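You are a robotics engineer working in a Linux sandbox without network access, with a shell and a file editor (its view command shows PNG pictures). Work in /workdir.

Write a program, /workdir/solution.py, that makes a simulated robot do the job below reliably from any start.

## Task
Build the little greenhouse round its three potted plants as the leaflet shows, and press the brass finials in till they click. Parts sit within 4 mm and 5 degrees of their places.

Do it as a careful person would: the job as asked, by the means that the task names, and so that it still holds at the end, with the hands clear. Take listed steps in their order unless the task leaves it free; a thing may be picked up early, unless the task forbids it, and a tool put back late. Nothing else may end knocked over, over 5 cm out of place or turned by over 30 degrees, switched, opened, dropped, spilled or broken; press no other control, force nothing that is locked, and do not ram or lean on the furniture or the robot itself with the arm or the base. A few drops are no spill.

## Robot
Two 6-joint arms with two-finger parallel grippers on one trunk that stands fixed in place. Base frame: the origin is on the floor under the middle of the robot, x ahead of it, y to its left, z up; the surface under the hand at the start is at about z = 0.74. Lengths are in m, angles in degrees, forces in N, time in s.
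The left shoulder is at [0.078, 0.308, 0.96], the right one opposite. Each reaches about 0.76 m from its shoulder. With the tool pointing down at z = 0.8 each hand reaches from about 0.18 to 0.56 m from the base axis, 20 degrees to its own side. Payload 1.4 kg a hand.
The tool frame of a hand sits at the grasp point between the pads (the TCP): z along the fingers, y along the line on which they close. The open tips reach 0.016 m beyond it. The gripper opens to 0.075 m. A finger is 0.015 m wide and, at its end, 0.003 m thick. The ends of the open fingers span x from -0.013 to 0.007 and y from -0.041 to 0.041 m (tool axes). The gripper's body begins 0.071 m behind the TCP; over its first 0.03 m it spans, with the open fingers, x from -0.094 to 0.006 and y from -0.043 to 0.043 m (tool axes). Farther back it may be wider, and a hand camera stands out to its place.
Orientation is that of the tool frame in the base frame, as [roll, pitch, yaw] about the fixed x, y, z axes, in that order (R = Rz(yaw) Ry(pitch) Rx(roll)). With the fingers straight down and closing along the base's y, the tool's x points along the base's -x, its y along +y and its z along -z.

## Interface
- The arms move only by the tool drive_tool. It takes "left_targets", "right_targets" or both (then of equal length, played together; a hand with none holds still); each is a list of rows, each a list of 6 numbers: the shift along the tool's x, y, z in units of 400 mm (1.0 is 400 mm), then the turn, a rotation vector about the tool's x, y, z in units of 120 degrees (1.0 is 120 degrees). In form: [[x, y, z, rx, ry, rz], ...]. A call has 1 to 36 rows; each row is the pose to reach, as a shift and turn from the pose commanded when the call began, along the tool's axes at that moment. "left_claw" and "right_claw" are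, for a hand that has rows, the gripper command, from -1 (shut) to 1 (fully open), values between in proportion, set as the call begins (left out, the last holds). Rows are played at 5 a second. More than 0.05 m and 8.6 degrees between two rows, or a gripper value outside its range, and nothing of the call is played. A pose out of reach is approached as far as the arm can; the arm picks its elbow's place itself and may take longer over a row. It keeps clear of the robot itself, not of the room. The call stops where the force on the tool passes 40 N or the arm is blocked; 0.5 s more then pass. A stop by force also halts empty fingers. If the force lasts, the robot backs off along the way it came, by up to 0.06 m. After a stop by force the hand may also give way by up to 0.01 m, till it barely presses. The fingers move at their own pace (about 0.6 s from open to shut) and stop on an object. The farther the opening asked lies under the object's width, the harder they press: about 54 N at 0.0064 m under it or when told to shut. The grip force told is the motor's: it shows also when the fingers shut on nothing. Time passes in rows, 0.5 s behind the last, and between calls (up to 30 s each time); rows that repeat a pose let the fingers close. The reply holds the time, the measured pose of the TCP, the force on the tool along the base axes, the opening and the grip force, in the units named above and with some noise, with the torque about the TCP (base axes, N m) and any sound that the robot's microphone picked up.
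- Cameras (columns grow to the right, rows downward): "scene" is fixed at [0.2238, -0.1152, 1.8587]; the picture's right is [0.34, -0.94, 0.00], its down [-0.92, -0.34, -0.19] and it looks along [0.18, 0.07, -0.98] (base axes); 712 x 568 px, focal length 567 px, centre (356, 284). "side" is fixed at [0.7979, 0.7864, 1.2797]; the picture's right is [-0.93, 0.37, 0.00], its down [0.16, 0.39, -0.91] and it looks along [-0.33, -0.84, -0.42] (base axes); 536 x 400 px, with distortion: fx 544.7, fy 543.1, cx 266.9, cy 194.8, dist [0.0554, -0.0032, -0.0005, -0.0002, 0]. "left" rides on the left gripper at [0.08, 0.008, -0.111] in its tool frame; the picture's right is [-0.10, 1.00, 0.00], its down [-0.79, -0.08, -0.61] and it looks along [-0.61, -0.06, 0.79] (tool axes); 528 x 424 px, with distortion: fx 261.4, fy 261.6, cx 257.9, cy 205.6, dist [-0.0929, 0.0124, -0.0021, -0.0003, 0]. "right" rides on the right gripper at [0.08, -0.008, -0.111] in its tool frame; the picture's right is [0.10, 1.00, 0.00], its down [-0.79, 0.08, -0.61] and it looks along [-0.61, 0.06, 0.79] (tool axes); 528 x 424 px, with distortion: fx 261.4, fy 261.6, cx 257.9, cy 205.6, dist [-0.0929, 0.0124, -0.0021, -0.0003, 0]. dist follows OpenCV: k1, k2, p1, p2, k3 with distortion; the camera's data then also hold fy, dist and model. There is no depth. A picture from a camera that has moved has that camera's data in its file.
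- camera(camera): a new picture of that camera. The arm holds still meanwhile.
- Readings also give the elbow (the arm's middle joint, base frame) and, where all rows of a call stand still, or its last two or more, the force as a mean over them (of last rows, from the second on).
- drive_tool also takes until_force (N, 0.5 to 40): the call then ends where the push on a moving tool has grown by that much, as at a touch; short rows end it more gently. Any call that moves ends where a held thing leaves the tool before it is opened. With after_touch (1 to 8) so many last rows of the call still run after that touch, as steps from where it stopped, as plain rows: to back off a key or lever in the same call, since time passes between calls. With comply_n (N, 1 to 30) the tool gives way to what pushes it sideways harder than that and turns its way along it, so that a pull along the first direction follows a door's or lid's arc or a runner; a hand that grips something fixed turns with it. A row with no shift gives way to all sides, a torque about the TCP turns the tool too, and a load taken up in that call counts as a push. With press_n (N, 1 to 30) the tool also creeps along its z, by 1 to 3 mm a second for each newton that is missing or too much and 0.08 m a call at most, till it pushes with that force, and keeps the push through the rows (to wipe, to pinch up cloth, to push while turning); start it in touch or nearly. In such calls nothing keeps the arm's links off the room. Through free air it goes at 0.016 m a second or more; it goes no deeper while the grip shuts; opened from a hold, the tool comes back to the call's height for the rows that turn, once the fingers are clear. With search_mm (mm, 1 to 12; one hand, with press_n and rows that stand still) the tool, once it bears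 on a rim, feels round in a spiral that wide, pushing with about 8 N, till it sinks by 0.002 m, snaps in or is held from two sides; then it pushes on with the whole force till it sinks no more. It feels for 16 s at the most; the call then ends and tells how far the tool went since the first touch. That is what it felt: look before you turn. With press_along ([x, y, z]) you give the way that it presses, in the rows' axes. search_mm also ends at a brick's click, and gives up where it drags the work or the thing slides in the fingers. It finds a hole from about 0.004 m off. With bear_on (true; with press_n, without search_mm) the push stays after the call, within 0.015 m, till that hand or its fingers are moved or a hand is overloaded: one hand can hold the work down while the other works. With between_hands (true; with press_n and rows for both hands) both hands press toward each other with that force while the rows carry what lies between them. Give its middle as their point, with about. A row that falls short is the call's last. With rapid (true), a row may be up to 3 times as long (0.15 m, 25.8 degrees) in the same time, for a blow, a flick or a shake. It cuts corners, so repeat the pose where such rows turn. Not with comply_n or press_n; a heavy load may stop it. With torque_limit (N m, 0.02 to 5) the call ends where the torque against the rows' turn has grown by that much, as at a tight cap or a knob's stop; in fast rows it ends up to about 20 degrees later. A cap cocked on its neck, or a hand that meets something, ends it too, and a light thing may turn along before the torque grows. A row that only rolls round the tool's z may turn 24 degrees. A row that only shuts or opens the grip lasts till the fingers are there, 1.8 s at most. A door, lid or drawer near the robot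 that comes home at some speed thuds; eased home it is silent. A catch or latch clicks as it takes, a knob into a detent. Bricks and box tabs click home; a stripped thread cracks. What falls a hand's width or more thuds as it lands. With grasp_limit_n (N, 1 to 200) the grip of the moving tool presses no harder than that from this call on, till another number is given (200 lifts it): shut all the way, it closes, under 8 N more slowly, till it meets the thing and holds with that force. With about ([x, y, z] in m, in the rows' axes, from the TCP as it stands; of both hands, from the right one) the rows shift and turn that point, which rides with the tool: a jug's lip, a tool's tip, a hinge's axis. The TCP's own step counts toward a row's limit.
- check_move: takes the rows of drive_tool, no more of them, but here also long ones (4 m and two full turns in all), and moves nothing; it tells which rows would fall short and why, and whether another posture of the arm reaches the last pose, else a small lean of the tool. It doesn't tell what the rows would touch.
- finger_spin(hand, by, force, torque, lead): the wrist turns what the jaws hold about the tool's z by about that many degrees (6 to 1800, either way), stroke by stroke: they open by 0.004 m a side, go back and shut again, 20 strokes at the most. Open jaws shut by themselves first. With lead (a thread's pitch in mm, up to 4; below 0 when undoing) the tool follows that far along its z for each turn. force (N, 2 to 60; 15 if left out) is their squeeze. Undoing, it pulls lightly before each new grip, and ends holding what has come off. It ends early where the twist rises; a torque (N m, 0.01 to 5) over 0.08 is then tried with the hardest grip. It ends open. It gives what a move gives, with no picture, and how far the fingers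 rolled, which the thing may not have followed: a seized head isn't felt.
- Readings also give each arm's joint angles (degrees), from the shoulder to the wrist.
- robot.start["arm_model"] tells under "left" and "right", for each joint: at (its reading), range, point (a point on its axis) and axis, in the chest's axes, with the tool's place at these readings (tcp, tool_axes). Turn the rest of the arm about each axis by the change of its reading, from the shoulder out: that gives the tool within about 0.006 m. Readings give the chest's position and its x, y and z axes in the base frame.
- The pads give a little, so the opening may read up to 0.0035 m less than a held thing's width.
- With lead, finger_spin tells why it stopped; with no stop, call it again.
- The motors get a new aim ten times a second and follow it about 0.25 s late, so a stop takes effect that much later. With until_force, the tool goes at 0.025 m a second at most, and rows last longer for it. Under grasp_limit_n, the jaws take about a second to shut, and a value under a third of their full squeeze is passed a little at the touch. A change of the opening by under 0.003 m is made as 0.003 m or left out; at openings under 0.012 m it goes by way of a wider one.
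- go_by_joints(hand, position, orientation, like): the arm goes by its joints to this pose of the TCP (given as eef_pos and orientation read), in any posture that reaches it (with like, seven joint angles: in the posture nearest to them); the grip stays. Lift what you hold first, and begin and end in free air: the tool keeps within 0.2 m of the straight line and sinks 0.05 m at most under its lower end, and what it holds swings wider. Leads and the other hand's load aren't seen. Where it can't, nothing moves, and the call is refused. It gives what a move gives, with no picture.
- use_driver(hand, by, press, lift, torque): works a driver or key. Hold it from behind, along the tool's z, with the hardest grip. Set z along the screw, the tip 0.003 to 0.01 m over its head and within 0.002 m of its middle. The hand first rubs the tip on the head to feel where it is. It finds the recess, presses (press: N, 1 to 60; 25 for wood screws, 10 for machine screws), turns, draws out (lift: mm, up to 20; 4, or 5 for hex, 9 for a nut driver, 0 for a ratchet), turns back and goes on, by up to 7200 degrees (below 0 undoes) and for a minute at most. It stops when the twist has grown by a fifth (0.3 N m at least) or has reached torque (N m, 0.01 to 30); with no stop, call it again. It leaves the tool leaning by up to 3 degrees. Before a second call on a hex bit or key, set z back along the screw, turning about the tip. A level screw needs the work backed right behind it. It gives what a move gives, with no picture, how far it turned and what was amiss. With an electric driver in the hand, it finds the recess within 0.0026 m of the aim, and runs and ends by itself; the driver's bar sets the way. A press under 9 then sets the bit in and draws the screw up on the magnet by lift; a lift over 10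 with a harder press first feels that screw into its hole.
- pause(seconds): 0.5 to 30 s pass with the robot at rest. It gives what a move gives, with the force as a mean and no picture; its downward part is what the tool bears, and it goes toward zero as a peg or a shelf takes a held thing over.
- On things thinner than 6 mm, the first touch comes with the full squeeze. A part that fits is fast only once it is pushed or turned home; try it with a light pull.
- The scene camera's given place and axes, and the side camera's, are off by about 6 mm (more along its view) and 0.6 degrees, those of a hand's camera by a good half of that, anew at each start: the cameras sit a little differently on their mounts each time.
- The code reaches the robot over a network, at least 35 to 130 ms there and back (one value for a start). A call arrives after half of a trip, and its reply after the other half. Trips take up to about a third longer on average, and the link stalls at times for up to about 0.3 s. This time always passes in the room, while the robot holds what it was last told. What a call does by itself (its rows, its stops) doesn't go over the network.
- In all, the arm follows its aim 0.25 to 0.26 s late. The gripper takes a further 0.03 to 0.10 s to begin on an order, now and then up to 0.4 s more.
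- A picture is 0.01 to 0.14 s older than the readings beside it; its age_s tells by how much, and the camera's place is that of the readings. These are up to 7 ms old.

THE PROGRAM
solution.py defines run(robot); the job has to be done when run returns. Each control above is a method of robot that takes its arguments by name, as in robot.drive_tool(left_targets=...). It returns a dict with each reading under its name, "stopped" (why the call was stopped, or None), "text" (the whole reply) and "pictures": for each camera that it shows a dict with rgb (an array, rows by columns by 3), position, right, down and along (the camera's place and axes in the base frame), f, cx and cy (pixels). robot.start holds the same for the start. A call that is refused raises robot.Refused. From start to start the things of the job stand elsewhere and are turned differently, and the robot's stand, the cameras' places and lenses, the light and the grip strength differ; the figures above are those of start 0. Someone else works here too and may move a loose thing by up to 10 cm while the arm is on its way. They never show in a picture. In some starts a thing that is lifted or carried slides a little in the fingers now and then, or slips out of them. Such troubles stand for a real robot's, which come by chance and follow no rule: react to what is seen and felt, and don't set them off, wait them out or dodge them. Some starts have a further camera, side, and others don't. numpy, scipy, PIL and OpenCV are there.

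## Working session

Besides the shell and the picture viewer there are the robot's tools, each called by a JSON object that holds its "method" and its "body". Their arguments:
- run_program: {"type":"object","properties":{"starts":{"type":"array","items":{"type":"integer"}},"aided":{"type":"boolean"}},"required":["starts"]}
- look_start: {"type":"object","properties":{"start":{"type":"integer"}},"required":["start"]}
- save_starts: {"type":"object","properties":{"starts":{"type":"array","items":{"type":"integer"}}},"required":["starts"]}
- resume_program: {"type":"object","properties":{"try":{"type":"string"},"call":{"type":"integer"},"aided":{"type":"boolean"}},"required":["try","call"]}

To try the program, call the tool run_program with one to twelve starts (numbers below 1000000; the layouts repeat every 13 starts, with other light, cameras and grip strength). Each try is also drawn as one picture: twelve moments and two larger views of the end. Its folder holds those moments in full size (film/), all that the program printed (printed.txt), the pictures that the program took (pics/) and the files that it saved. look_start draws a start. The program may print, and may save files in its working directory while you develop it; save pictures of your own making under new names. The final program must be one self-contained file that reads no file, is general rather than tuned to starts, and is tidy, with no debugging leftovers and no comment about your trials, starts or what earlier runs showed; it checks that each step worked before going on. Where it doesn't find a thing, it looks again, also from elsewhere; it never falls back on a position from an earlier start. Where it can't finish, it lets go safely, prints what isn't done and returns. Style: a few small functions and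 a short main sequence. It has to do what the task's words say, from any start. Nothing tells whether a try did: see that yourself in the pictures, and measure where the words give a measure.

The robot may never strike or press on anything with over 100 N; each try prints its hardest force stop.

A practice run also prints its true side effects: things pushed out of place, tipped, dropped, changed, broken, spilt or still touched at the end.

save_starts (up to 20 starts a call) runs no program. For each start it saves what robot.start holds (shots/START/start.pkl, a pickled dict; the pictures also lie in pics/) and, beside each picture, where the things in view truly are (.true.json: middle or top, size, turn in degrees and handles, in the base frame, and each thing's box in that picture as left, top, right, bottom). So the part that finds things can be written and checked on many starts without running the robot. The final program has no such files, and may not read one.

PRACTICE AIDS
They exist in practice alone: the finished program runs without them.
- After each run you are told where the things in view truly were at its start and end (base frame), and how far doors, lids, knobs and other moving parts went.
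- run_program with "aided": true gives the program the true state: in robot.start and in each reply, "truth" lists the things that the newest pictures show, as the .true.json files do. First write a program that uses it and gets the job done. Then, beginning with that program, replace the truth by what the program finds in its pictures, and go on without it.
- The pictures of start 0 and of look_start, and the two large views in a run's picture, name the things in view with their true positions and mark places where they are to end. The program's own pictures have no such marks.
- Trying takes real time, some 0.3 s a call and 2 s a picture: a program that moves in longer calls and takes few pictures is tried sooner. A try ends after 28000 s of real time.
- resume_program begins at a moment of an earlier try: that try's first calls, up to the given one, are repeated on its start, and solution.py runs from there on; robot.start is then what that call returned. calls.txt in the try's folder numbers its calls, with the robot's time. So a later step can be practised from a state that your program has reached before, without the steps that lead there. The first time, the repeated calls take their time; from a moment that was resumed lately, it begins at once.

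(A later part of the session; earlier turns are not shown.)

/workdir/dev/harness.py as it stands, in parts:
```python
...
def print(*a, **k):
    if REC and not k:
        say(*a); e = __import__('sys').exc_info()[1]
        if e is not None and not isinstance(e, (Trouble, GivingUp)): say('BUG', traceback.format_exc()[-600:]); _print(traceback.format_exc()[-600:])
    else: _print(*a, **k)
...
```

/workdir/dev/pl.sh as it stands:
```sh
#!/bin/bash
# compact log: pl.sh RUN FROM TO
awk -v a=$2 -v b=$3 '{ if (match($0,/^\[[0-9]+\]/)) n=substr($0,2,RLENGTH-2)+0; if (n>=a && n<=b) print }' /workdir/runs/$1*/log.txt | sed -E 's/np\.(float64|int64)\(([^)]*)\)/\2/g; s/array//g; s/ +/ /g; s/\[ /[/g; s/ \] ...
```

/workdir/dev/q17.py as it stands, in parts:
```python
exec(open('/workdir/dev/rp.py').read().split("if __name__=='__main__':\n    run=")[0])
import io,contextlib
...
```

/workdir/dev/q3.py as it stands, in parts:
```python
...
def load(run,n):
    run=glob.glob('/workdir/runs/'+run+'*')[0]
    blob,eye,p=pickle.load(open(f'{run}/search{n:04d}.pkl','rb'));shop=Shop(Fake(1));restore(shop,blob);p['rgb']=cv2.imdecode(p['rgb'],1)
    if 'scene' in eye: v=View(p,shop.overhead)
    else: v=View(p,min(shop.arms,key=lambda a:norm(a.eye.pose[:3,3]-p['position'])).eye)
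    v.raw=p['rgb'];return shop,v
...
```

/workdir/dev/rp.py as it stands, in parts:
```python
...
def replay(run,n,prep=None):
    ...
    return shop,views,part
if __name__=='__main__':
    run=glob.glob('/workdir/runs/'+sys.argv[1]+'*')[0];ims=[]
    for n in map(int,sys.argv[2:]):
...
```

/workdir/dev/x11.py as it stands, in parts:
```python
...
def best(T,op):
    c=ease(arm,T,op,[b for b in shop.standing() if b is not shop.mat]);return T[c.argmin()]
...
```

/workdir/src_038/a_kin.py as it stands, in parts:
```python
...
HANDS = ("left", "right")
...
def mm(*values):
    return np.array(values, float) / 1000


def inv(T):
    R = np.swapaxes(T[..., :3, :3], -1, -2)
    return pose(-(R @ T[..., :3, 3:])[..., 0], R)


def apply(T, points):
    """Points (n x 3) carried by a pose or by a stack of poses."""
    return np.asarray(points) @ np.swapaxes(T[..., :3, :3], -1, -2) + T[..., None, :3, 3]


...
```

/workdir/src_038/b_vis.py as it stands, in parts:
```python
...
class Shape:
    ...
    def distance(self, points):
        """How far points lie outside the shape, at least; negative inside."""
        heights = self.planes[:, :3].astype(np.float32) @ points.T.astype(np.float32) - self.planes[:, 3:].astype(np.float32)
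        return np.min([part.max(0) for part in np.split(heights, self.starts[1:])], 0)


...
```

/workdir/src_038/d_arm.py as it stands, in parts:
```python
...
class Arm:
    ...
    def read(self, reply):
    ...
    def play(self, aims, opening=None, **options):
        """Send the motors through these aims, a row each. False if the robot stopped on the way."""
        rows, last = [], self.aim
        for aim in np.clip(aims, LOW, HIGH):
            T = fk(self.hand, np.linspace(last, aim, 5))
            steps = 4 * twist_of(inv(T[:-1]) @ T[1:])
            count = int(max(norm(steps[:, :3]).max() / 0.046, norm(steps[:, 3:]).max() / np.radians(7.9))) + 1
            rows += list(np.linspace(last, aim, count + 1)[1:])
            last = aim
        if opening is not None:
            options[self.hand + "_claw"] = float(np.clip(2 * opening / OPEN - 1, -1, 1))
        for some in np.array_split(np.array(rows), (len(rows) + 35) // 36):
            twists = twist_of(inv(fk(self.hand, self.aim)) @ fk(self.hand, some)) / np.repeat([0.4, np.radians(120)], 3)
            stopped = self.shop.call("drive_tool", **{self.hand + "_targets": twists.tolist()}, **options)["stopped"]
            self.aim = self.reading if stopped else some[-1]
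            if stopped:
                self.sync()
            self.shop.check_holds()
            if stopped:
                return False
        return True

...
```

{"method": "run_program", "body": {"starts": [38,41,21,23]}}

```text
start 38: the program ran to its end; ended at 3246 s after 1980 calls; force stops 0; side effects: none; picture: runs/038_start38/film.png
truly, at the start (base frame, m): small aloe pot middle [0.415, -0.11, 0.778], turned -131.0 degrees; small moss pot middle [0.414, 0.098, 0.778], turned -69.0 degrees; small houseleek pot middle [0.326, -0.069, 0.769], turned -41.0 degrees; corner post middle [0.66, 0.35, 0.816], turned -90.0 degrees; corner post middle [0.6, 0.35, 0.816], turned -90.0 degrees; corner post middle [0.54, 0.35, 0.816], turned -90.0 degrees; corner post middle [0.48, 0.35, 0.816], turned -90.0 degrees; wide pane middle [0.67, 0.21, 0.798], turned -90.0 degrees; narrow pane middle [0.566, 0.21, 0.798], turned -90.0 degrees; wide pane middle [0.618, 0.21, 0.798], turned -90.0 degrees; narrow pane middle [0.514, 0.21, 0.798], turned -90.0 degrees; eaves frame middle [0.621, -0.232, 0.755], turned 80.0 degrees; ridge bar middle [0.429, -0.38, 0.758], turned -18.0 degrees; gable middle [0.455, 0.21, 0.776], turned -90.0 degrees; roof pane middle [0.483, -0.245, 0.758], turned 94.0 degrees; gable middle [0.395, 0.21, 0.776], turned -90.0 degrees
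truly, at the end (base frame, m): small aloe pot middle [0.554, 0.04, 0.799], turned 153.0 degrees; small moss pot middle [0.557, -0.008, 0.799], turned -157.0 degrees; small houseleek pot middle [0.554, -0.056, 0.799], turned 124.0 degrees; corner post middle [0.51, 0.071, 0.82], turned -180.0 degrees; corner post middle [0.602, -0.089, 0.82], turned -90.0 degrees; corner post middle [0.602, 0.071, 0.82], turned 0.0 degrees; corner post middle [0.51, -0.089, 0.82], turned -90.0 degrees; wide pane middle [0.51, -0.009, 0.819], turned -90.0 degrees; narrow pane middle [0.556, -0.088, 0.819], turned -180.0 degrees; wide pane middle [0.602, -0.008, 0.819], turned -90.0 degrees; narrow pane middle [0.556, 0.071, 0.819], turned 0.0 degrees; eaves frame middle [0.557, -0.009, 0.876], turned 90.0 degrees; ridge bar middle [0.556, -0.01, 0.921], turned -90.0 degrees; gable middle [0.556, 0.057, 0.899], turned 0.0 degrees; roof pane middle [0.517, -0.009, 0.916], turned 90.0 degrees; gable middle [0.557, -0.075, 0.899], turned -180.0 degrees
[113] REPLY drive_tool stopped in row 9 (left hand): the held thing left the tool; the commanded pose is now the measured one None
[114] A setback: the blue has slipped out.
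[168] A setback: no clear way for the right arm.
[201] A setback: the finial is not where it was seen.
[264] A setback: the finial is not where it was seen.
[284] A setback: the finial is not where it was seen.
[339] A setback: no grip on the finial will do.
[382] A setback: the finial is not where it was seen.
[457] A setback: the finial no longer shows.
[466] A setback: the finial is not where it was seen.
[489] A setback: the finial is not where it was seen.
[566] A setback: the finial is not where it was seen.
[579] A setback: the finial is not where it was seen.
[600] A setback: the finial is not where it was seen.
[1297] A setback: the wide does not go in.
[1980] The greenhouse is built.
[1980] END t=3246 real=2409 mat [-4.2  6.3  0.1]

start 41: the program ran to its end; ended at 2347 s after 1540 calls; force stops 0; side effects: none; picture: runs/038_start41/film.png
truly, at the start (base frame, m): small aloe pot middle [0.392, -0.155, 0.778], turned -53.0 degrees; small moss pot middle [0.378, -0.072, 0.778], turned 31.0 degrees; small houseleek pot middle [0.297, -0.145, 0.778], turned -144.0 degrees; corner post middle [0.61, 0.25, 0.816], turned -90.0 degrees; corner post middle [0.55, 0.25, 0.816], turned -90.0 degrees; corner post middle [0.49, 0.25, 0.816], turned -90.0 degrees; corner post middle [0.43, 0.25, 0.816], turned -90.0 degrees; wide pane middle [0.62, 0.11, 0.798], turned -90.0 degrees; narrow pane middle [0.516, 0.11, 0.798], turned -90.0 degrees; wide pane middle [0.568, 0.11, 0.798], turned -90.0 degrees; narrow pane middle [0.464, 0.11, 0.798], turned -90.0 degrees; eaves frame middle [0.651, -0.421, 0.755], turned -10.0 degrees; ridge bar middle [0.276, -0.294, 0.749], turned 96.0 degrees; gable middle [0.405, 0.11, 0.776], turned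 -90.0 degrees; roof pane middle [0.492, -0.321, 0.758], turned 81.0 degrees; gable middle [0.345, 0.11, 0.776], turned -90.0 degrees
truly, at the end (base frame, m): small aloe pot middle [0.505, -0.067, 0.799], turned -53.0 degrees; small moss pot middle [0.506, -0.114, 0.799], turned -90.0 degrees; small houseleek pot middle [0.506, -0.161, 0.799], turned -68.0 degrees; corner post middle [0.46, -0.035, 0.82], turned -179.0 degrees; corner post middle [0.462, -0.195, 0.82], turned -89.0 degrees; corner post middle [0.552, -0.034, 0.82], turned -89.0 degrees; corner post middle [0.554, -0.194, 0.82], turned -89.0 degrees; wide pane middle [0.461, -0.115, 0.819], turned -89.0 degrees; narrow pane middle [0.505, -0.034, 0.819], turned -179.0 degrees; wide pane middle [0.553, -0.114, 0.819], turned -89.0 degrees; narrow pane middle [0.507, -0.194, 0.819], turned -179.0 degrees; eaves frame middle [0.507, -0.114, 0.876], turned 91.0 degrees; ridge bar middle [0.507, -0.114, 0.921], turned 91.0 degrees; gable middle [0.508, -0.18, 0.899], turned -179.0 degrees; roof pane middle [0.407, -0.121, 0.827], turned 40.0 degrees; gable middle [0.507, -0.048, 0.899], turned -179.0 degrees
[165] REPLY drive_tool stopped in row 9 (right hand): the held thing left the tool; the commanded pose is now the measured one None
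[166] A setback: the eaves has slipped out.
[845] A setback: the wide does not go in.
[1332] A setback: the finial has not clicked.
[1540] The greenhouse is built.
[1540] END t=2347 real=1759 mat [-3.5  0.8  0.6]

start 21: the program ran to its end; ended at 3777 s after 2094 calls; force stops 0; side effects: none; picture: runs/038_start21/film.png
truly, at the start (base frame, m): small aloe pot middle [0.275, -0.035, 0.769], turned -112.0 degrees; small moss pot middle [0.366, 0.05, 0.778], turned -149.0 degrees; small houseleek pot middle [0.554, -0.215, 0.778], turned -91.0 degrees; corner post middle [0.61, 0.3, 0.816], turned -90.0 degrees; corner post middle [0.55, 0.3, 0.816], turned -90.0 degrees; corner post middle [0.49, 0.3, 0.816], turned -90.0 degrees; corner post middle [0.43, 0.3, 0.816], turned -90.0 degrees; wide pane middle [0.62, 0.16, 0.798], turned -90.0 degrees; narrow pane middle [0.516, 0.16, 0.798], turned -90.0 degrees; wide pane middle [0.568, 0.16, 0.798], turned -90.0 degrees; narrow pane middle [0.464, 0.16, 0.798], turned -90.0 degrees; eaves frame middle [0.57, -0.371, 0.755], turned -96.0 degrees; ridge bar middle [0.397, -0.425, 0.758], turned 0.0 degrees; gable middle [0.405, 0.16, 0.776], turned -90.0 degrees; roof pane middle [0.445, -0.29, 0.758], turned -90.0 degrees; gable middle [0.345, 0.16, 0.776], turned -90.0 degrees
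truly, at the end (base frame, m): small aloe pot middle [0.503, -0.015, 0.799], turned -139.0 degrees; small moss pot middle [0.503, -0.063, 0.799], turned 91.0 degrees; small houseleek pot middle [0.506, -0.109, 0.799], turned -31.0 degrees; corner post middle [0.458, 0.017, 0.82], turned 91.0 degrees; corner post middle [0.55, 0.018, 0.82], turned 91.0 degrees; corner post middle [0.46, -0.143, 0.82], turned -179.0 degrees; corner post middle [0.552, -0.142, 0.82], turned -89.0 degrees; wide pane middle [0.459, -0.062, 0.819], turned -89.0 degrees; narrow pane middle [0.503, 0.018, 0.819], turned 1.0 degrees; wide pane middle [0.551, -0.061, 0.819], turned -89.0 degrees; narrow pane middle [0.506, -0.143, 0.819], turned -179.0 degrees; eaves frame middle [0.505, -0.062, 0.876], turned -89.0 degrees; ridge bar middle [0.615, -0.093, 0.815], turned 13.0 degrees; gable middle [0.505, 0.004, 0.899], turned -179.0 degrees; roof pane middle [0.443, -0.288, 0.758], turned -89.0 degrees; gable middle [0.507, -0.128, 0.899], turned -180.0 degrees
[160] A setback: the finial is not where it was seen.
[177] A setback: the finial is not where it was seen.
[255] A setback: the finial is not where it was seen.
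[272] A setback: the finial is not where it was seen.
[343] A setback: the finial is not where it was seen.
[360] A setback: the finial is not where it was seen.
[439] A setback: the finial is not where it was seen.
[454] A setback: the finial is not where it was seen.
[512] A setback: the finial no longer shows.
[1361] A setback: the finial does not go in.
[1383] A setback: the finial does not show at its place.
[1568] REPLY drive_tool None thud
[1570] A setback: the finial does not show at its place.
[1625] REPLY drive_tool None thud
[1628] A setback: the finial does not show at its place.
[1643] A setback: no grip on the finial will do.
[1653] A setback: no grip on the finial will do.
[1663] A setback: no grip on the finial will do.
[1757] A setback: no grip on the finial will do.
[1769] A setback: no grip on the finial will do.
[1779] A setback: no grip on the finial will do.
[1873] A setback: no grip on the finial will do.
[1885] A setback: no grip on the finial will do.
[1895] A setback: no grip on the finial will do.
[1937] A setback: the finial is not where it was seen.
[2017] A setback: the finial is not where it was seen.
[2029] A setback: no grip on the finial will do.
[2039] A setback: no grip on the finial will do.
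[2050] A setback: no grip on the finial will do.
[2092] A setback: the finial is not where it was seen.
[2092] Stopped: the finial can't be built in.
[2094] Not built in: finial, finial, roof, roof.
[2094] END t=3777 real=2619 mat [-4.4  3.5  0.6]

start 23: the program ran to its end; ended at 2439 s after 1581 calls; force stops 0; side effects: none; picture: runs/038_start23/film.png
truly, at the start (base frame, m): small aloe pot middle [0.432, 0.134, 0.778], turned -94.0 degrees; small moss pot middle [0.349, 0.222, 0.778], turned -120.0 degrees; small houseleek pot middle [0.44, 0.0, 0.778], turned -56.0 degrees; corner post middle [0.66, 0.4, 0.816], turned -90.0 degrees; corner post middle [0.6, 0.4, 0.816], turned -90.0 degrees; corner post middle [0.54, 0.4, 0.816], turned -90.0 degrees; corner post middle [0.48, 0.4, 0.816], turned -90.0 degrees; wide pane middle [0.67, 0.26, 0.798], turned -90.0 degrees; narrow pane middle [0.566, 0.26, 0.798], turned -90.0 degrees; wide pane middle [0.618, 0.26, 0.798], turned -90.0 degrees; narrow pane middle [0.514, 0.26, 0.798], turned -90.0 degrees; eaves frame middle [0.625, -0.22, 0.755], turned -90.0 degrees; ridge bar middle [0.477, -0.345, 0.758], turned 6.0 degrees; gable middle [0.455, 0.26, 0.776], turned -90.0 degrees; roof pane middle [0.522, -0.224, 0.758], turned 89.0 degrees; gable middle [0.395, 0.26, 0.776], turned -90.0 degrees
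truly, at the end (base frame, m): small aloe pot middle [0.555, 0.089, 0.799], turned -96.0 degrees; small moss pot middle [0.556, 0.04, 0.799], turned -135.0 degrees; small houseleek pot middle [0.557, -0.007, 0.799], turned 21.0 degrees; corner post middle [0.604, -0.04, 0.82], turned -89.0 degrees; corner post middle [0.51, 0.119, 0.82], turned -179.0 degrees; corner post middle [0.602, 0.12, 0.82], turned -89.0 degrees; corner post middle [0.512, -0.041, 0.82], turned -89.0 degrees; wide pane middle [0.603, 0.041, 0.819], turned -89.0 degrees; narrow pane middle [0.557, -0.04, 0.819], turned 1.0 degrees; wide pane middle [0.511, 0.04, 0.819], turned -89.0 degrees; narrow pane middle [0.555, 0.119, 0.819], turned 1.0 degrees; eaves frame middle [0.557, 0.039, 0.876], turned -89.0 degrees; ridge bar middle [0.558, 0.04, 0.921], turned 91.0 degrees; gable middle [0.557, 0.106, 0.899], turned 1.0 degrees; roof pane middle [0.518, 0.041, 0.916], turned 91.0 degrees; gable middle [0.559, -0.026, 0.899], turned -179.0 degrees
[157] A setback: the finial is not where it was seen.
[168] A setback: the finial is not where it was seen.
[811] A setback: the wide does not go in.
[1273] A setback: the ridge does not go in.
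[1473] REPLY drive_tool stopped in row 22 (left hand): the arm was blocked; the commanded pose is now the measured one None
[1475] A setback: no clear way for the left arm.
[1580] The greenhouse is built.
[1580] END t=2439 real=1862 mat [-3.1  4.3  0.6]
```

```bash
cd /workdir && sh dev/pl.sh 038_start41 1300 1540 | cut -c1-170 | grep -v "blur\|pick cost" | tail -90
```

```text
[1385] look r [0.2 -0.1 -0.2] finial 0.80 [0 0.1 -0.3 -1.6 0 0]
[1387] look r [0.5 -0.3 0] finial 0.79 [0 0 0.1 -0.1 0 0]
[1389] look r [-0.2 0 -0.1] finial 0.83 [-0.1 0.1 0.2 0 -0.1 0]
[1389] settle True 0 [0.6 -0.6 -0.4] [-0.2 -0.1 0.1] n 0.8 bend 127
[1390] settle True 0 [0 0.2 -0.9] [-0.1 -0.2 0] n 0.6 bend 127
[1391] grip 200 op 11.6 [0.6 0.3 0 0 -0.2 0] q [22. 23. 51. 3. 43. -71.]
[1392] set_in_place ('right', 'opening', 11.6, 'tilt', 45.0, 'drop', 0.002)
[1398] look r [0.7 1.1 0.3] l [-0.2 0.2 0.9] finial 0.72 [-0.7 0.1 1.2 0.2 1.2 0]
[1401] settle True 3 [-0.1 0.1 -2.3] [-0.2 -0.1 -0.1] n 0.8 bend 55
[1403] look r [0.1 0.7 0.1] l [-0.1 0.1 0] finial 0.81 [0 0 0.1 0 -0.3 0]
[1407] settle True 4 [-0.2 0.1 0.7] [-0.6 -0.1 0.4] n 0.6 bend 55
[1408] dip 11.3 [-0.1 -0.3 -11.1] F [-1.5 -2.9 0.7]
[1408] sink True 0 [[0.1, 0.6, -0.2]] F [-1.5 -2.9 0.7]
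[1410] sink True 2 [[-1.0, -0.3, -0.7]] F [2.9 4.7 1.6]
[1413] look r [0 -0.4 0.1] l [-0.1 -0.1 0.1] finial 0.74 [0.2 0 -0.1 0.1 -0.1 0]
[1417] look r [0.4 0.8 -0.6] l [0 -0.1 -0.1] finial 0.76 [0.4 0.1 0.4 0 0.1 0]
[1417] clinch (([0.4, 76.6, 174.]),)
[1424] look l [0.3 -0.7 1.6] ridge 0.62 [0.1 0 -0.1 0 0 0]
[1426] look l [-0.1 -0.2 -0.3] ridge 0.60 [0 0 -0.1 -0.1 0 0]
[1428] look l [0.1 -0.1 0.2] ridge 0.74 [0 -0.1 0.1 0.1 0 0.1]
[1428] settle True 0 [-0.3 -0.7 -0.5] [0.1 0 0.1] n 0.2 bend 126
[1429] settle True 0 [-0.2 0 -1.5] [0.2 0 0] n 0.8 bend 123
[1431] REPLY drive_tool None snap
[1431] grip 30 op 44.4 [0 -0.5 -0.2 0 0 0] q [-40 24. 47. -59. -20 94.]
[1433] DONE finial [0.4 0.6 1.2 0 0.1 -45.]
[1433] === 17 roof t=2158 real=1602
[1438] stock ro 0.96 ro 0.99
[1438] take ('roof', 'right', 'at', ([-115. , -306.2, -1.2]), 'tilt', 52.0, 'w', 12.0, ([7.9, 0 , 20.1]))
[1441] look r [0 1.6 -1.3] roof 0.88 [0 0 0.9 0.2 2.3 0.3]
[1443] look r [0.5 1. 0] roof 0.76 [0 0.1 0.3 -0.1 -0.6 0.1]
[1445] look r [0.6 -0.3 0.7] roof 0.81 [0.1 0 0 0 0 0.1]
[1447] look r [0.4 0.4 0.1] roof 0.78 [-0.3 -0.1 0.6 0 -1.1 0.1]
[1447] settle True 0 [0.6 3.4 0.1] [0.6 1.1 1.] n 0.8 bend 144
[1449] settle True 1 [-0.8 0 -0.5] [0 0.2 -0.2] n 0.5 bend 142
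[1450] grip 200 op 11.2 [0 0 0.4 0.3 -0.2 0.2] q [-31. 25. 66. -51. 21. -17.]
[1451] set_in_place ('right', 'opening', 11.2, 'tilt', 21.0, 'drop', 0.0)
[1457] look r [-0.8 0.8 0.2] l [-0.9 -0.8 1.1] roof 0.79 [-1.9 0.1 0.1 0 0 -0.1]
[1460] settle True 3 [-0.1 0.4 -1.6] [0.1 -0.7 -0.1] n 0.7 bend 47
[1462] look r [0.4 -0.4 0.3] l [-0.1 -0.1 0.1] roof 0.81 [-0.1 0 0 0 0.1 0]
[1463] settle True 1 [-0.6 0.3 -1.8] [0 -0.6 -0.1] n 0.9 bend 47
[1464] dip 14.2 [-0.2 -0.4 -13.2] F [-4.3 -1.3 -0.5]
[1464] sink True 0 [[0.1, 0.7, 0.2], [-0.8, 0.6, -1.5]] F [-4.3 -1.3 -0.5]
[1465] sink True 1 [[0.7, 1.1, -0.7], [0.8, 1.0, -1.0]] F [4.7 1.3 4.4]
[1468] look r [-0.3 0.1 0.1] l [-0.2 -0.2 0.2] roof 0.78 [0 0.1 -0.1 0 0.4 0]
[1472] look r [-0.2 0.1 -0.3] l [-0.1 -0.1 -0.1] roof 0.66 [1.3 0.8 -0.4 0.2 0.4 0.2]
[1472] DONE roof [-1.2 -0.4 0.6 0.1 -0.1 0.2]
[1472] === 18 roof t=2221 real=1654
[1477] stock ro 0.96
[1477] take ('roof', 'right', 'at', ([-15.9, -206.3, -0.1]), 'tilt', 7.0, 'w', 12.0, ([-1.3, 0 , 23.9]))
[1480] look r [1.2 0.6 -0.4] roof 0.92 [0 0 0.2 -0.2 0.1 0]
[1482] look r [0.1 0.1 -0.2] roof 0.87 [0.1 0 0.1 -0.1 0 0]
[1484] look r [0.2 0.4 -0.1] roof 0.87 [0 0.1 -0.1 0 0 0]
[1484] settle True 0 [-0.4 0.1 -0.3] [0.1 0.5 0.1] n 0.1 bend 50
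[1485] settle True 0 [-0.1 -0.3 0.9] [-0.1 -0.1 0] n 0.5 bend 50
[1486] grip 200 op 11.2 [0.3 -0.2 -0.3 0 -0.1 0] q [-3. 60 -26. 64. 0 -2.]
[1487] set_in_place ('right', 'opening', 11.2, 'tilt', 24.0, 'drop', 0.0)
[1493] look r [-0.3 0.1 -0.5] l [-0.6 0.3 -0.8] roof 0.73 [-0.1 0 -0.3 -0.1 -0.2 0.1]
[1496] settle True 3 [0 -0.3 -0.3] [0.2 -0.7 0] n 0.5 bend 82
[1498] look r [-0.2 -0.4 0.2] l [-0.1 0 -0.1] roof 0.74 [0 0 0.1 0 0.2 0]
[1499] dip 13.2 [0.6 0.1 -13.2] F [-2.2 -1.2 2.3]
[1499] sink True 0 [[-0.7, -0.2, 1.8], [-0.0, 0.1, -0.4]] F [-2.2 -1.2 2.3]
[1502] sink True 3 [[-1.7, -0.6, -1.1], [-1.8, -0.7, -0.5]] F [-3. -0.2 5.9]
[1505] look r [0.2 0.2 0.4] l [-0.1 -0.1 0.1] roof 0.76 [-0.1 0 -0.1 0 0.2 0]
[1509] look r [-0.3 0 -0.7] l [0 0 0] roof 0.73 [-1.6 -0.6 0.2 0 0.4 0]
[1509] DONE roof [1.6 0.8 1.1 0 0 -0.1]
[1509] move_mat (([61. , -1. , 0 , 0 , 0 , -7.4]),)
[1514] stock 
[1514] slide ('mat at', ([-64. , 1. , 7.4]), 'handle left', ([85.9, 13.8, 0]))
[1517] look l [0.2 0.7 -0.9] 
[1518] settle True 0 [-0.6 0.6 0.8] [0.1 -0.1 0.1] n 0.7 bend 87
[1519] look l [0.3 0.2 -0.1] 
[1520] settle True 0 [0.1 -0.6 -0.3] [0.1 -0.1 -0.1] n 0.4 bend 88
[1521] look l [-0.1 0.1 0] 
[1522] settle True 0 [0.3 -0.8 0.5] [-0.1 0 -0.1] n 0.5 bend 89
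[1523] grip 200 op 18.6 [0.2 0.2 -0.4 0.2 -0.2 0] q [-46. 39. 13. 38. 0 37.]
[1524] stroke l [2.8 0.3 -0.3 0.7 1. -0.2] left [9. 1.5 0.4] F [-13.3 1.8 -3.3]
[1525] stroke l [0.9 0 0 0 -0.1 0.1] left [10.7 1.9 0.4] F [-18.8 2.5 -0.7]
[1526] stroke l [0.7 0.1 0 0 0 0] left [11. 1.9 0.5] F [-20.9 1.4 0]
[1527] stroke l [6.1 1.7 0.2 0 -0.5 -0.5] left [5.5 0.3 0.3] F [-18. 0.3 1.]
[1528] stroke l [0.8 0.1 -0.2 0.1 0.5 -0.1] left [11.1 1.1 0.6] F [-21.4 -0.1 3.1]
[1529] stroke l [10.5 2.2 0.2 -0.7 -0.8 -0.7] left [1.3 -0.9 0.3] F [-18.3 0.7 0.2]
[1530] stroke l [12.8 2.4 0.1 0.1 -0.1 -1.] left [-0.7 -1.8 0.3] F [-18.9 1.5 -0.6]
[1531] stroke l [13.8 2.7 0.1 -0.2 -0.3 -1.] left [-1.6 -2.5 0.4] F [-20.1 2.3 -0.8]
[1532] stroke l [15.4 1.6 0 0 -0.1 -1.2] left [-3. -2.1 0.6] F [-18.4 1.6 -0.3]
[1533] stroke l [12.6 1.6 0 0.2 0.3 -1.] left [-0.3 -1.3 0.8] F [-19.9 3.1 0.2]
[1534] stroke l [10.8 1.8 0.2 0.1 0.1 -1.] left [-1.2 -1.6 0.7] F [-16.4 0.4 -0.6]
[1540] refind mat [-2.2 -2. 0 0 0 -0.2]
[1540] stock 
[1540] The greenhouse is built.
[1540] END t=2347 real=1759 mat [-3.5 0.8 0.6]
```

View /workdir/runs/038_start41/film.png

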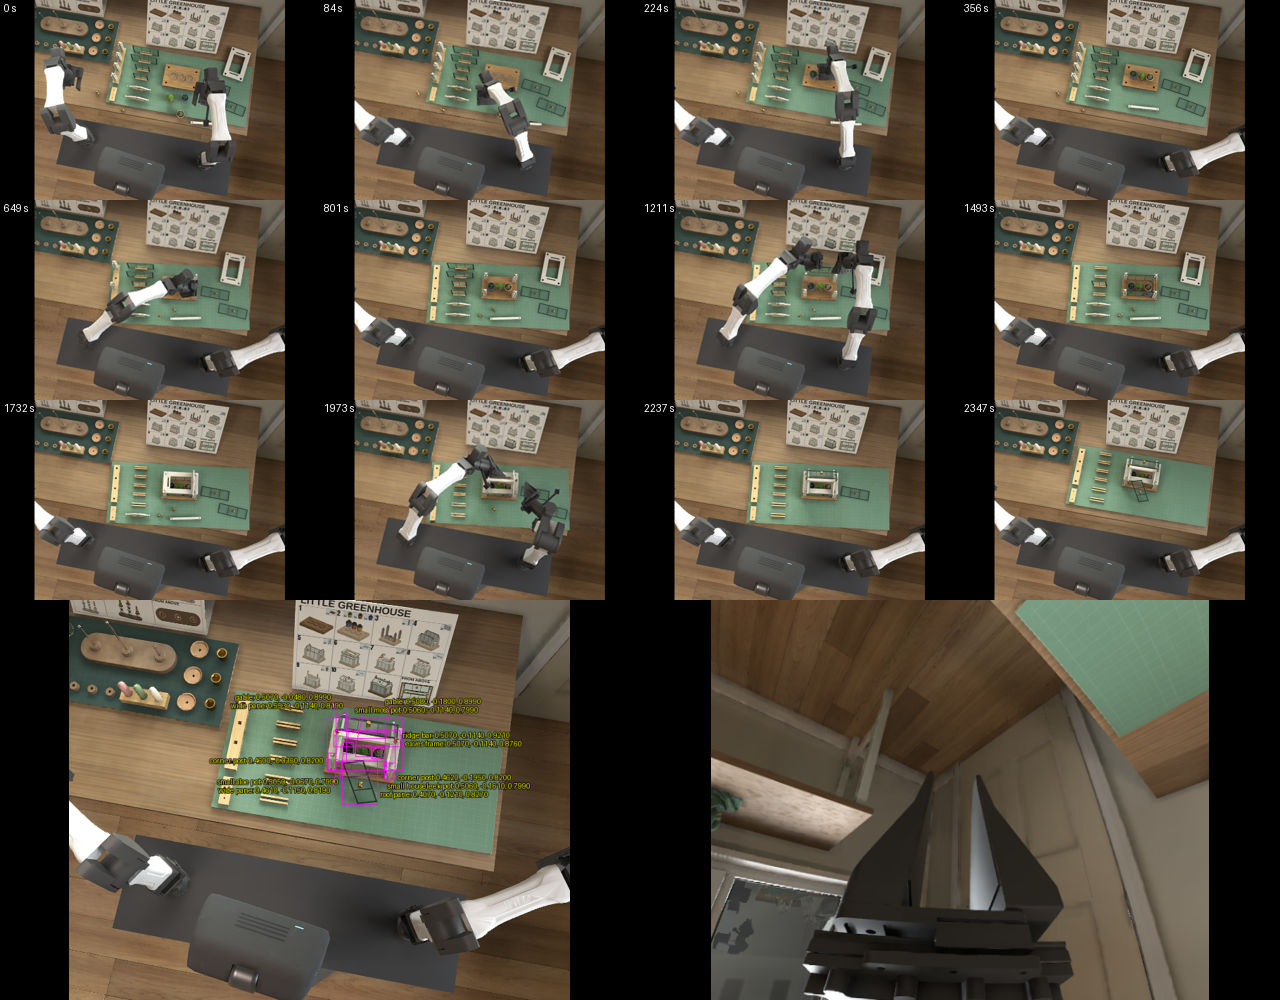

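```bash
cd /workdir/runs/038_start41 && ls pics | tail -12; sed -n '1503,1541p' calls.txt | cut -c1-110; python - <<'EOF'
import cv2,glob,numpy as np
fs=sorted(glob.glob('pics/*.png'))[-9:]
ims=[cv2.resize(cv2.imread(f),(400,320)) for f in fs]
for f,i in zip(fs,ims): cv2.putText(i,f[5:],(5,20),0,.6,(0,255,255),2)
cv2.imwrite('/tmp/a.jpg',np.vstack([np.hstack(ims[i:i+3]) for i in (0,3,6)]))
EOF
```

```text
981_right.json
981_right.png
986_scene.json
986_scene.png
989_left.json
989_left.png
991_left.json
991_left.png
993_left.json
993_left.png
995_left.json
995_left.png
1503 2282.1 s go_by_joints
1504 2282.2 s camera
1505 2282.2 s camera
1506 2286.9 s drive_tool
1507 2288.6 s drive_tool
1508 2288.7 s camera
1509 2288.7 s camera
1510 2296.7 s drive_tool
1511 2297.5 s go_by_joints
1512 2303.3 s drive_tool
1513 2304.1 s go_by_joints
1514 2304.1 s camera
1515 2312.0 s drive_tool
1516 2312.7 s go_by_joints
1517 2312.8 s camera
1518 2315.1 s drive_tool
1519 2315.2 s camera
1520 2317.0 s drive_tool
1521 2317.0 s camera
1522 2318.8 s drive_tool
1523 2320.0 s drive_tool
1524 2321.7 s drive_tool
1525 2323.1 s drive_tool
1526 2324.5 s drive_tool
1527 2325.8 s drive_tool
1528 2327.2 s drive_tool
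1529 2328.6 s drive_tool
1530 2330.1 s drive_tool
1531 2331.7 s drive_tool
1532 2333.2 s drive_tool
1533 2334.8 s drive_tool
1534 2336.2 s drive_tool
1535 2337.0 s go_by_joints
1536 2338.1 s drive_tool
1537 2340.2 s drive_tool
1538 2346.5 s drive_tool
1539 2347.3 s go_by_joints
1540 2347.3 s camera
```

View /tmp/a.jpg

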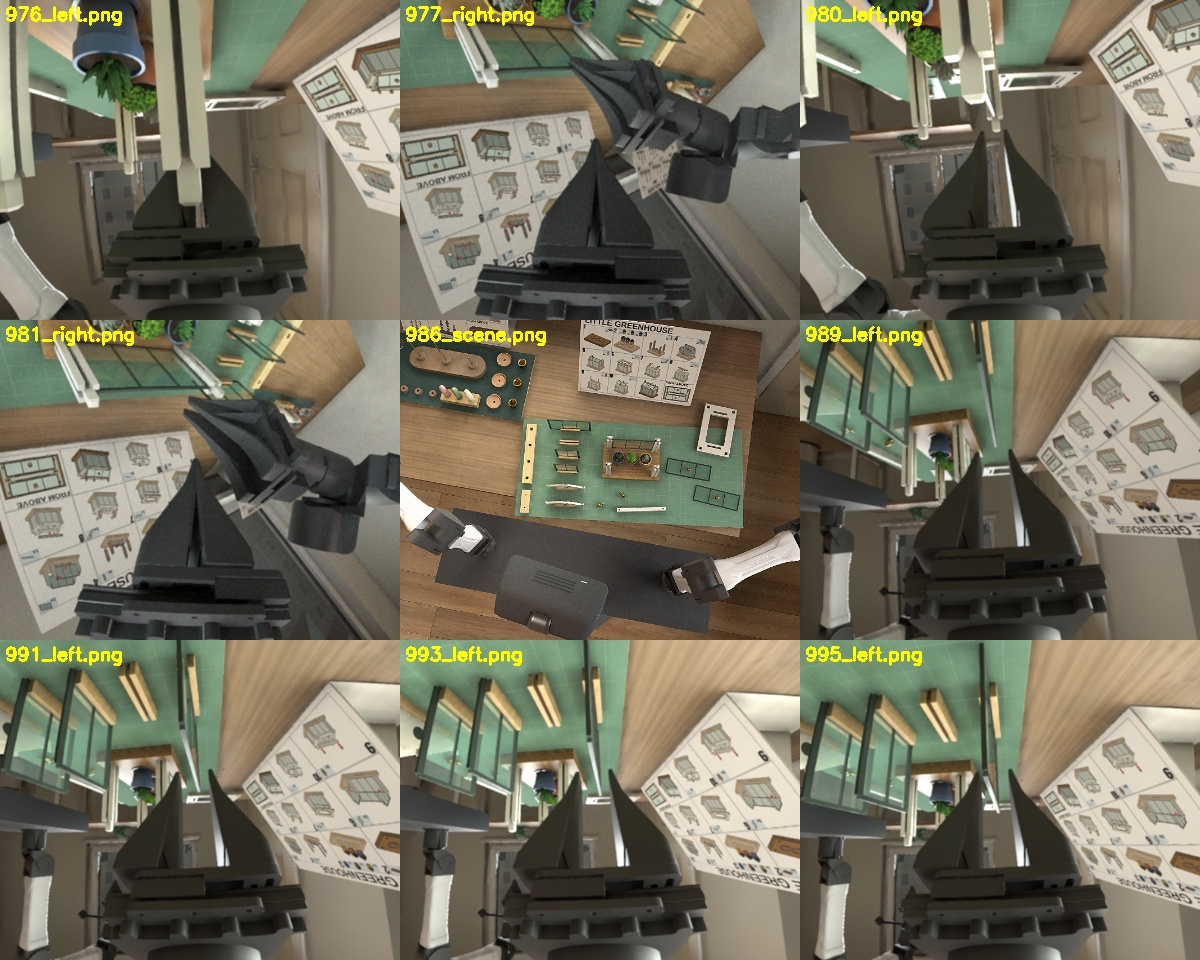

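```bash
cd /workdir/runs/038_start41 && python - <<'EOF'
import cv2,glob,numpy as np
fs=sorted(glob.glob('pics/*.png'),key=lambda f:int(f[5:].split('_')[0]))[-9:]
ims=[cv2.imread(f) for f in fs]
ims=[cv2.resize(i[130:370,250:550] if 'scene' in f else i,(450,360)) for f,i in zip(fs,ims)]
for f,i in zip(fs,ims): cv2.putText(i,f[5:],(5,20),0,.6,(0,255,255),2)
cv2.imwrite('/tmp/a.jpg',np.vstack([np.hstack(ims[i:i+3]) for i in (0,3,6)]))
EOF
```

```text
(no output)
```

View /tmp/a.jpg

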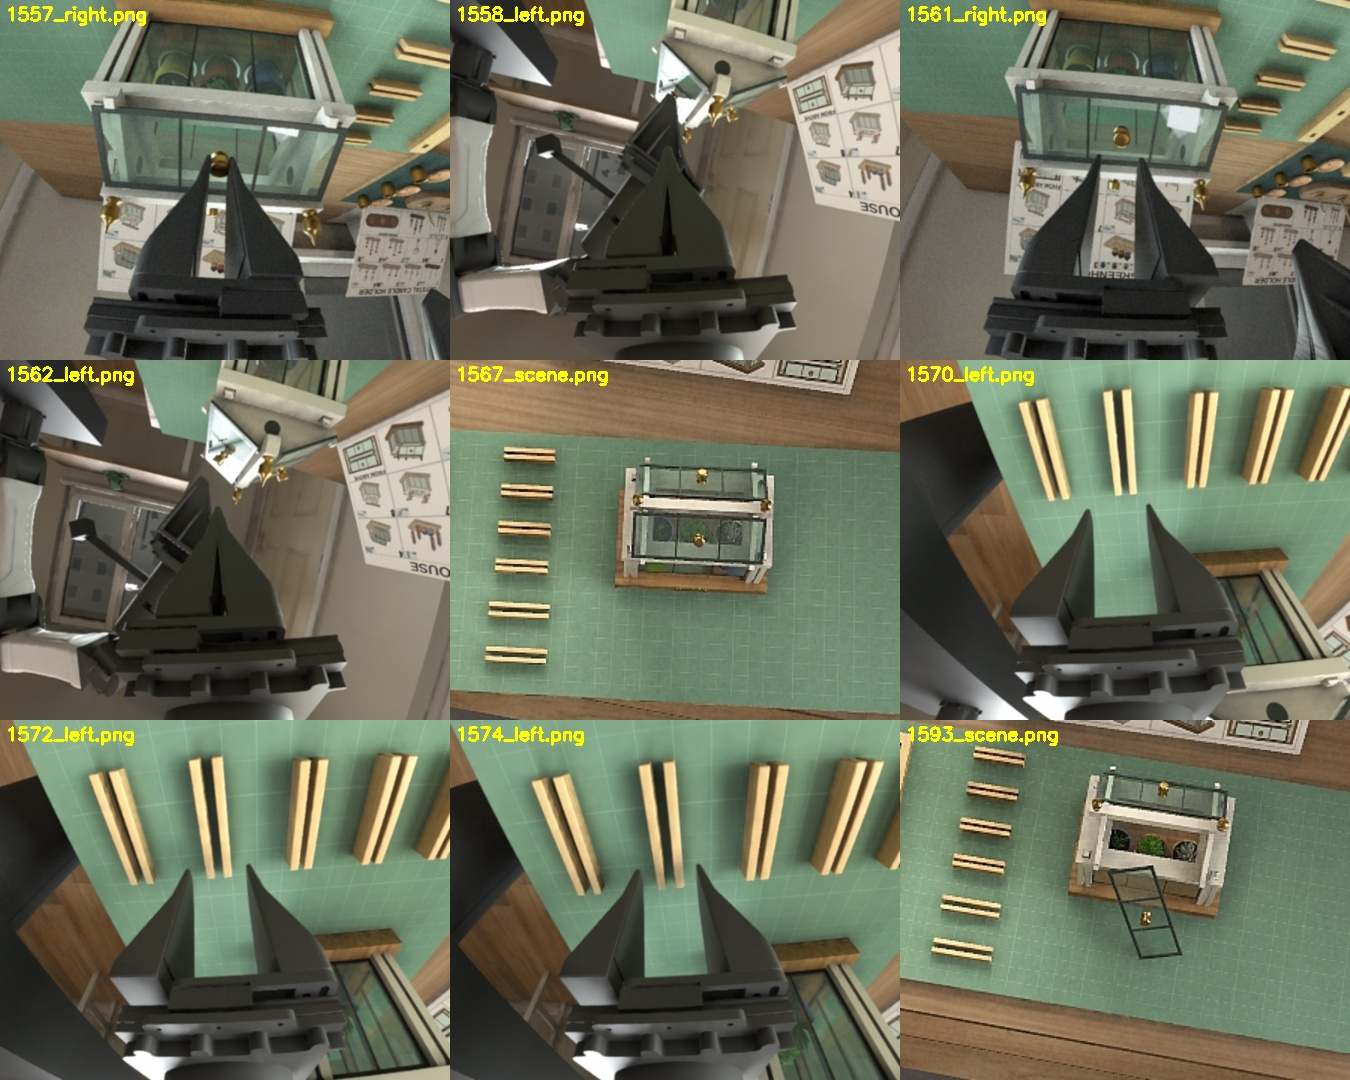

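```bash
cd /workdir/runs/038_start41 && python - <<'EOF'
import cv2,glob,numpy as np
def crop(f,x,y,w,h,s): return cv2.resize(cv2.imread('pics/'+f)[y:y+h,x:x+w],None,fx=s,fy=s,interpolation=cv2.INTER_CUBIC)
a=crop('1557_right.png',85,75,350,100,4);b=crop('1561_right.png',85,60,350,100,4)
c=crop('1567_scene.png',350,190,140,100,5);d=crop('1562_left.png',210,50,140,100,5)
cv2.imwrite('/tmp/a.jpg',np.vstack([a,b,np.hstack([c,d])]))
EOF
python - <<'EOF'
import pickle,numpy as np
L=pickle.load(open('/workdir/runs/038_start41/log.pkl','rb'))
print(type(L),len(L)); e=L[-1]; print(type(e), e.keys() if hasattr(e,'keys') else [type(x) for x in e])
EOF
```

```text
<class 'list'> 1163
<class 'tuple'> [<class 'int'>, <class 'str'>, <class 'dict'>, <class 'dict'>]
```

View /tmp/a.jpg

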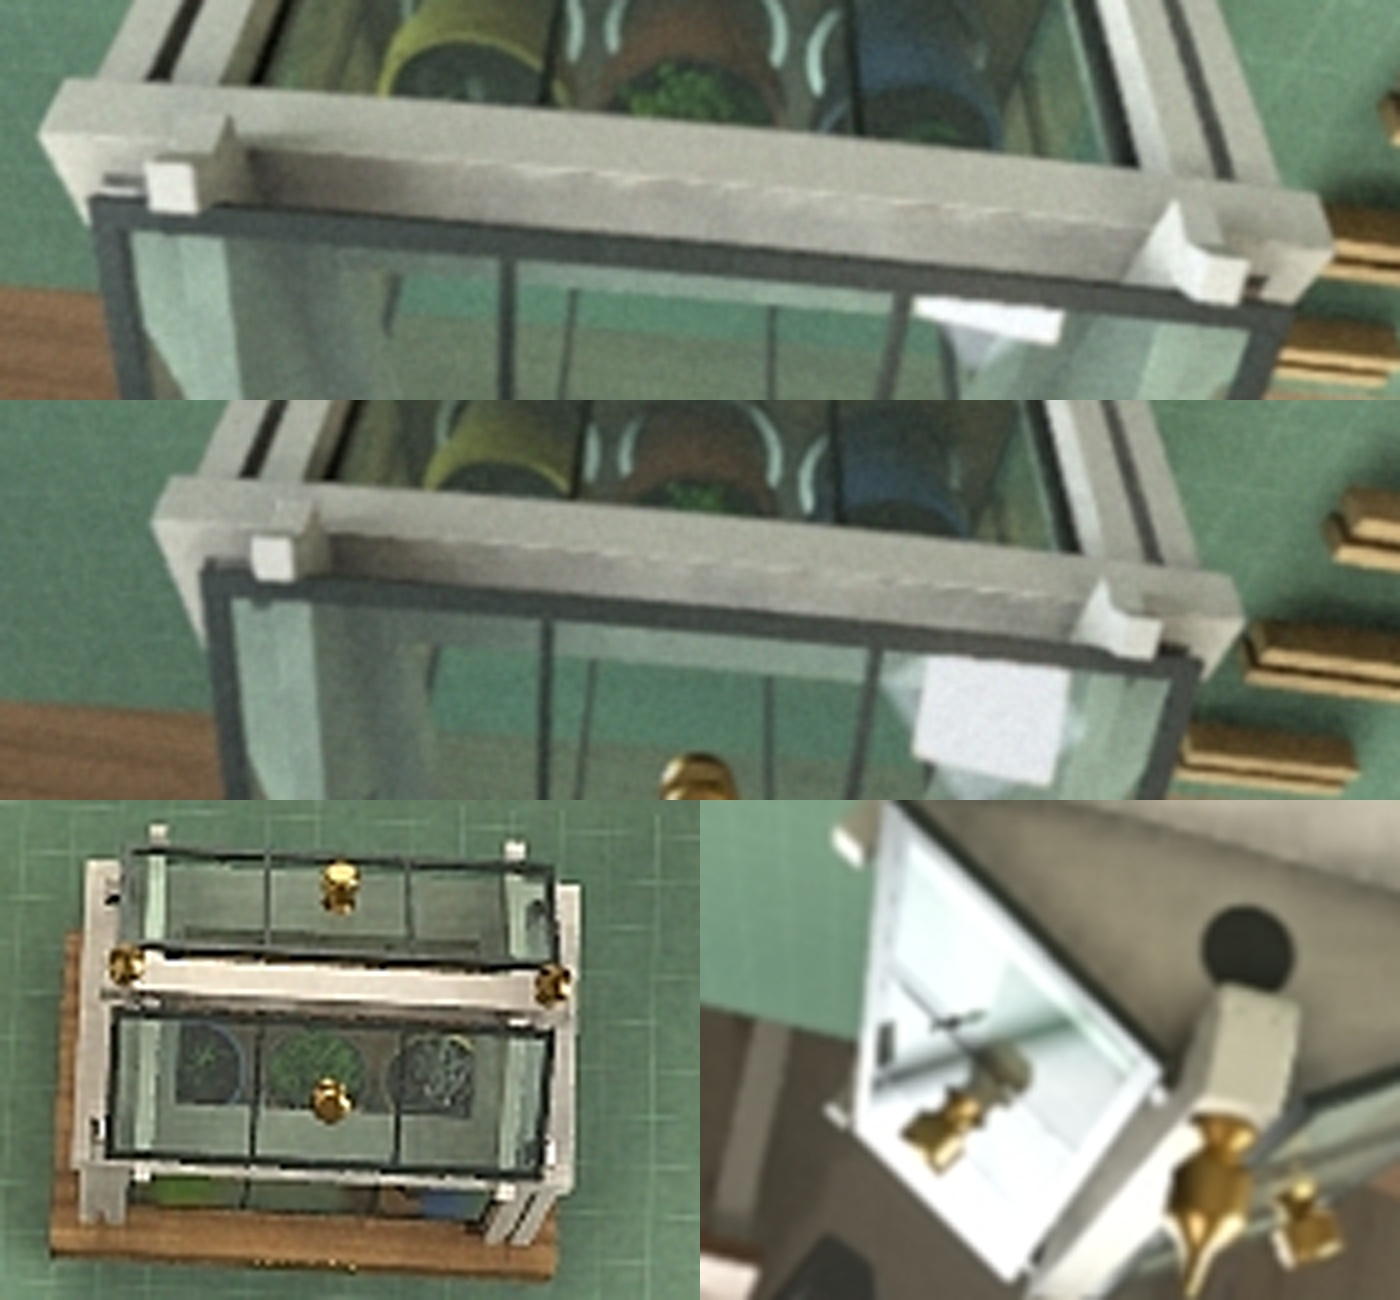

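```bash
cd /workdir && cat > dev/q18.py <<'EOF'
exec(open('/workdir/dev/rp.py').read().split("if __name__=='__main__':\n    run=")[0])
run=glob.glob('/workdir/runs/'+sys.argv[1]+'*')[0];n0,a,b=map(int,sys.argv[2:5]);hand=sys.argv[5]
shop,views,part=replay(run,n0);arm=shop.arms[HANDS.index(hand)]
L=pickle.load(open(run+'/log.pkl','rb'))
for n,name,args,rep in L:
    if a<=n<=b and name!='camera':
        arm.read(rep);T=inv(shop.base.pose)@arm.body.pose
        balls,own=arm.balls(arm.q[None],arm.opening);best=[]
        for p in shop.parts:
            d=p.shape.distance(apply(inv(p.pose),balls[0,:,:3]))-balls[0,:,3];best.append((round(d.min()*1000,1),p.name,int(d.argmin())))
        print(n,name[:5],len(args.get(hand+'_targets',[])),(T[:3,3]*1000).round(),'z',T[:3,2].round(2),'x',T[:3,0].round(2),'eye',(apply(T,mm(86,0,-119))[0]*1000).round(),[(float(x),y,z) for x,y,z in sorted(best)[:2]],arm.force)
EOF
python dev/q18.py 038_start41 1521 1515 1539 left
```

```text
1515 drive 28 [-110.  200.   75.] z [-0. -0. -1.] x [ 0.  1. -0.] eye [-107.  287.  193.] [(13.5, 'eaves', 77), (16.9, 'post', 77)] [0.4 0.8 1.2]
1516 go_by 0 [-110.  200.   76.] z [-0. -0. -1.] x [-0.  1. -0.] eye [-108.  287.  193.] [(13.5, 'eaves', 77), (17.0, 'post', 77)] [ 0.2 -0.3 -0.1]
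1518 drive 5 [-105.  200.   43.] z [-0. -0. -1.] x [ 0.  1. -0.] eye [-104.  286.  162.] [(12.4, 'eaves', 77), (16.0, 'post', 77)] [ 0.8 -0.5  1.7]
1520 drive 3 [-106.  201.   31.] z [-0. -0. -1.] x [ 0.  1. -0.] eye [-105.  287.  150.] [(12.2, 'gable', 104), (13.2, 'roof', 104)] [ 0.7 -0.5  1.2]
1522 drive 3 [-106.  201.   18.] z [-0.  0. -1.] x [-0.  1.  0.] eye [-106.  287.  138.] [(2.1, 'roof', 104), (9.2, 'gable', 104)] [-0.5  0.2  2.3]
1523 drive 2 [-106.  201.   18.] z [ 0.  0. -1.] x [-0.  1.  0.] eye [-106.  287.  138.] [(1.9, 'roof', 104), (8.8, 'gable', 104)] [-0.5  2.   5.1]
1524 drive 6 [-103.  201.   18.] z [-0.  0. -1.] x [0. 1. 0.] eye [-101.  285.  138.] [(-2.8, 'roof', 104), (6.7, 'gable', 104)] [-13.3   1.8  -3.3]
1525 drive 4 [-102.  201.   18.] z [-0.  0. -1.] x [0. 1. 0.] eye [-100.  285.  138.] [(-3.0, 'roof', 104), (6.7, 'gable', 104)] [-18.8   2.5  -0.7]
1526 drive 4 [-101.  201.   18.] z [-0.  0. -1.] x [0. 1. 0.] eye [-100.  285.  138.] [(-3.4, 'roof', 104), (6.7, 'gable', 104)] [-20.9   1.4   0. ]
1527 drive 4 [-95. 202.  18.] z [-0.  0. -1.] x [0. 1. 0.] eye [-94. 286. 139.] [(-3.2, 'roof', 104), (8.0, 'gable', 104)] [-18.    0.3   1. ]
1528 drive 4 [-94. 202.  18.] z [-0.  0. -1.] x [0. 1. 0.] eye [-92. 286. 139.] [(-3.4, 'roof', 104), (7.8, 'gable', 104)] [-21.4  -0.1   3.1]
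1529 drive 4 [-84. 203.  18.] z [ 0.  0. -1.] x [0. 1. 0.] eye [-82. 288. 138.] [(0.4, 'roof', 104), (9.3, 'ridge', 104)] [-18.3   0.7   0.2]
1530 drive 5 [-71. 204.  18.] z [ 0.  0. -1.] x [0. 1. 0.] eye [-67. 289. 138.] [(-2.1, 'ridge', 104), (2.0, 'roof', 104)] [-18.9   1.5  -0.6]
1531 drive 5 [-57. 205.  18.] z [ 0.  0. -1.] x [0.1 1.  0. ] eye [-53. 291. 138.] [(0.5, 'ridge', 104), (4.6, 'roof', 104)] [-20.1   2.3  -0.8]
1532 drive 5 [-41. 205.  18.] z [ 0.  0. -1.] x [0.1 1.  0. ] eye [-35. 290. 137.] [(-1.3, 'finial', 104), (1.3, 'ridge', 104)] [-18.4   1.6  -0.3]
1533 drive 5 [-28. 205.  18.] z [ 0.  0. -1.] x [0.1 1.  0. ] eye [-21. 290. 138.] [(-8.8, 'finial', 104), (1.6, 'ridge', 104)] [-19.9   3.1   0.2]
1534 drive 4 [-17. 206.  18.] z [ 0.  0. -1.] x [0.1 1.  0. ] eye [ -8. 290. 138.] [(-0.5, 'finial', 103), (2.6, 'ridge', 104)] [-16.4   0.4  -0.6]
1535 go_by 0 [-19. 207.  18.] z [-0.  0. -1.] x [0.1 1.  0. ] eye [ -9. 291. 138.] [(-0.4, 'finial', 103), (3.2, 'ridge', 104)] [-4.8  1.2  0.2]
1536 drive 2 [-17. 205.  19.] z [ 0.  0. -1.] x [0.1 1.  0. ] eye [ -8. 290. 138.] [(-0.4, 'finial', 103), (2.3, 'ridge', 104)] [-1.7  1.  -1.1]
1537 drive 7 [-17. 204.  75.] z [ 0.  0. -1.] x [0.1 1.  0. ] eye [ -7. 289. 195.] [(6.4, 'finial', 104), (12.9, 'eaves', 77)] [ 0.4  0.1 -0.6]
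1538 drive 29 [-136.  686.  321.] z [ 0.2  0.3 -0.9] x [-0.6 -0.7 -0.4] eye [-219.  595.  401.] [(329.8, 'eaves', 98), (334.1, 'post', 98)] [1.8 2.3 1.6]
1539 go_by 0 [-136.  686.  321.] z [ 0.2  0.3 -0.9] x [-0.6 -0.7 -0.4] eye [-218.  595.  401.] [(329.9, 'eaves', 98), (334.2, 'post', 98)] [0.5 0.5 0. ]
```

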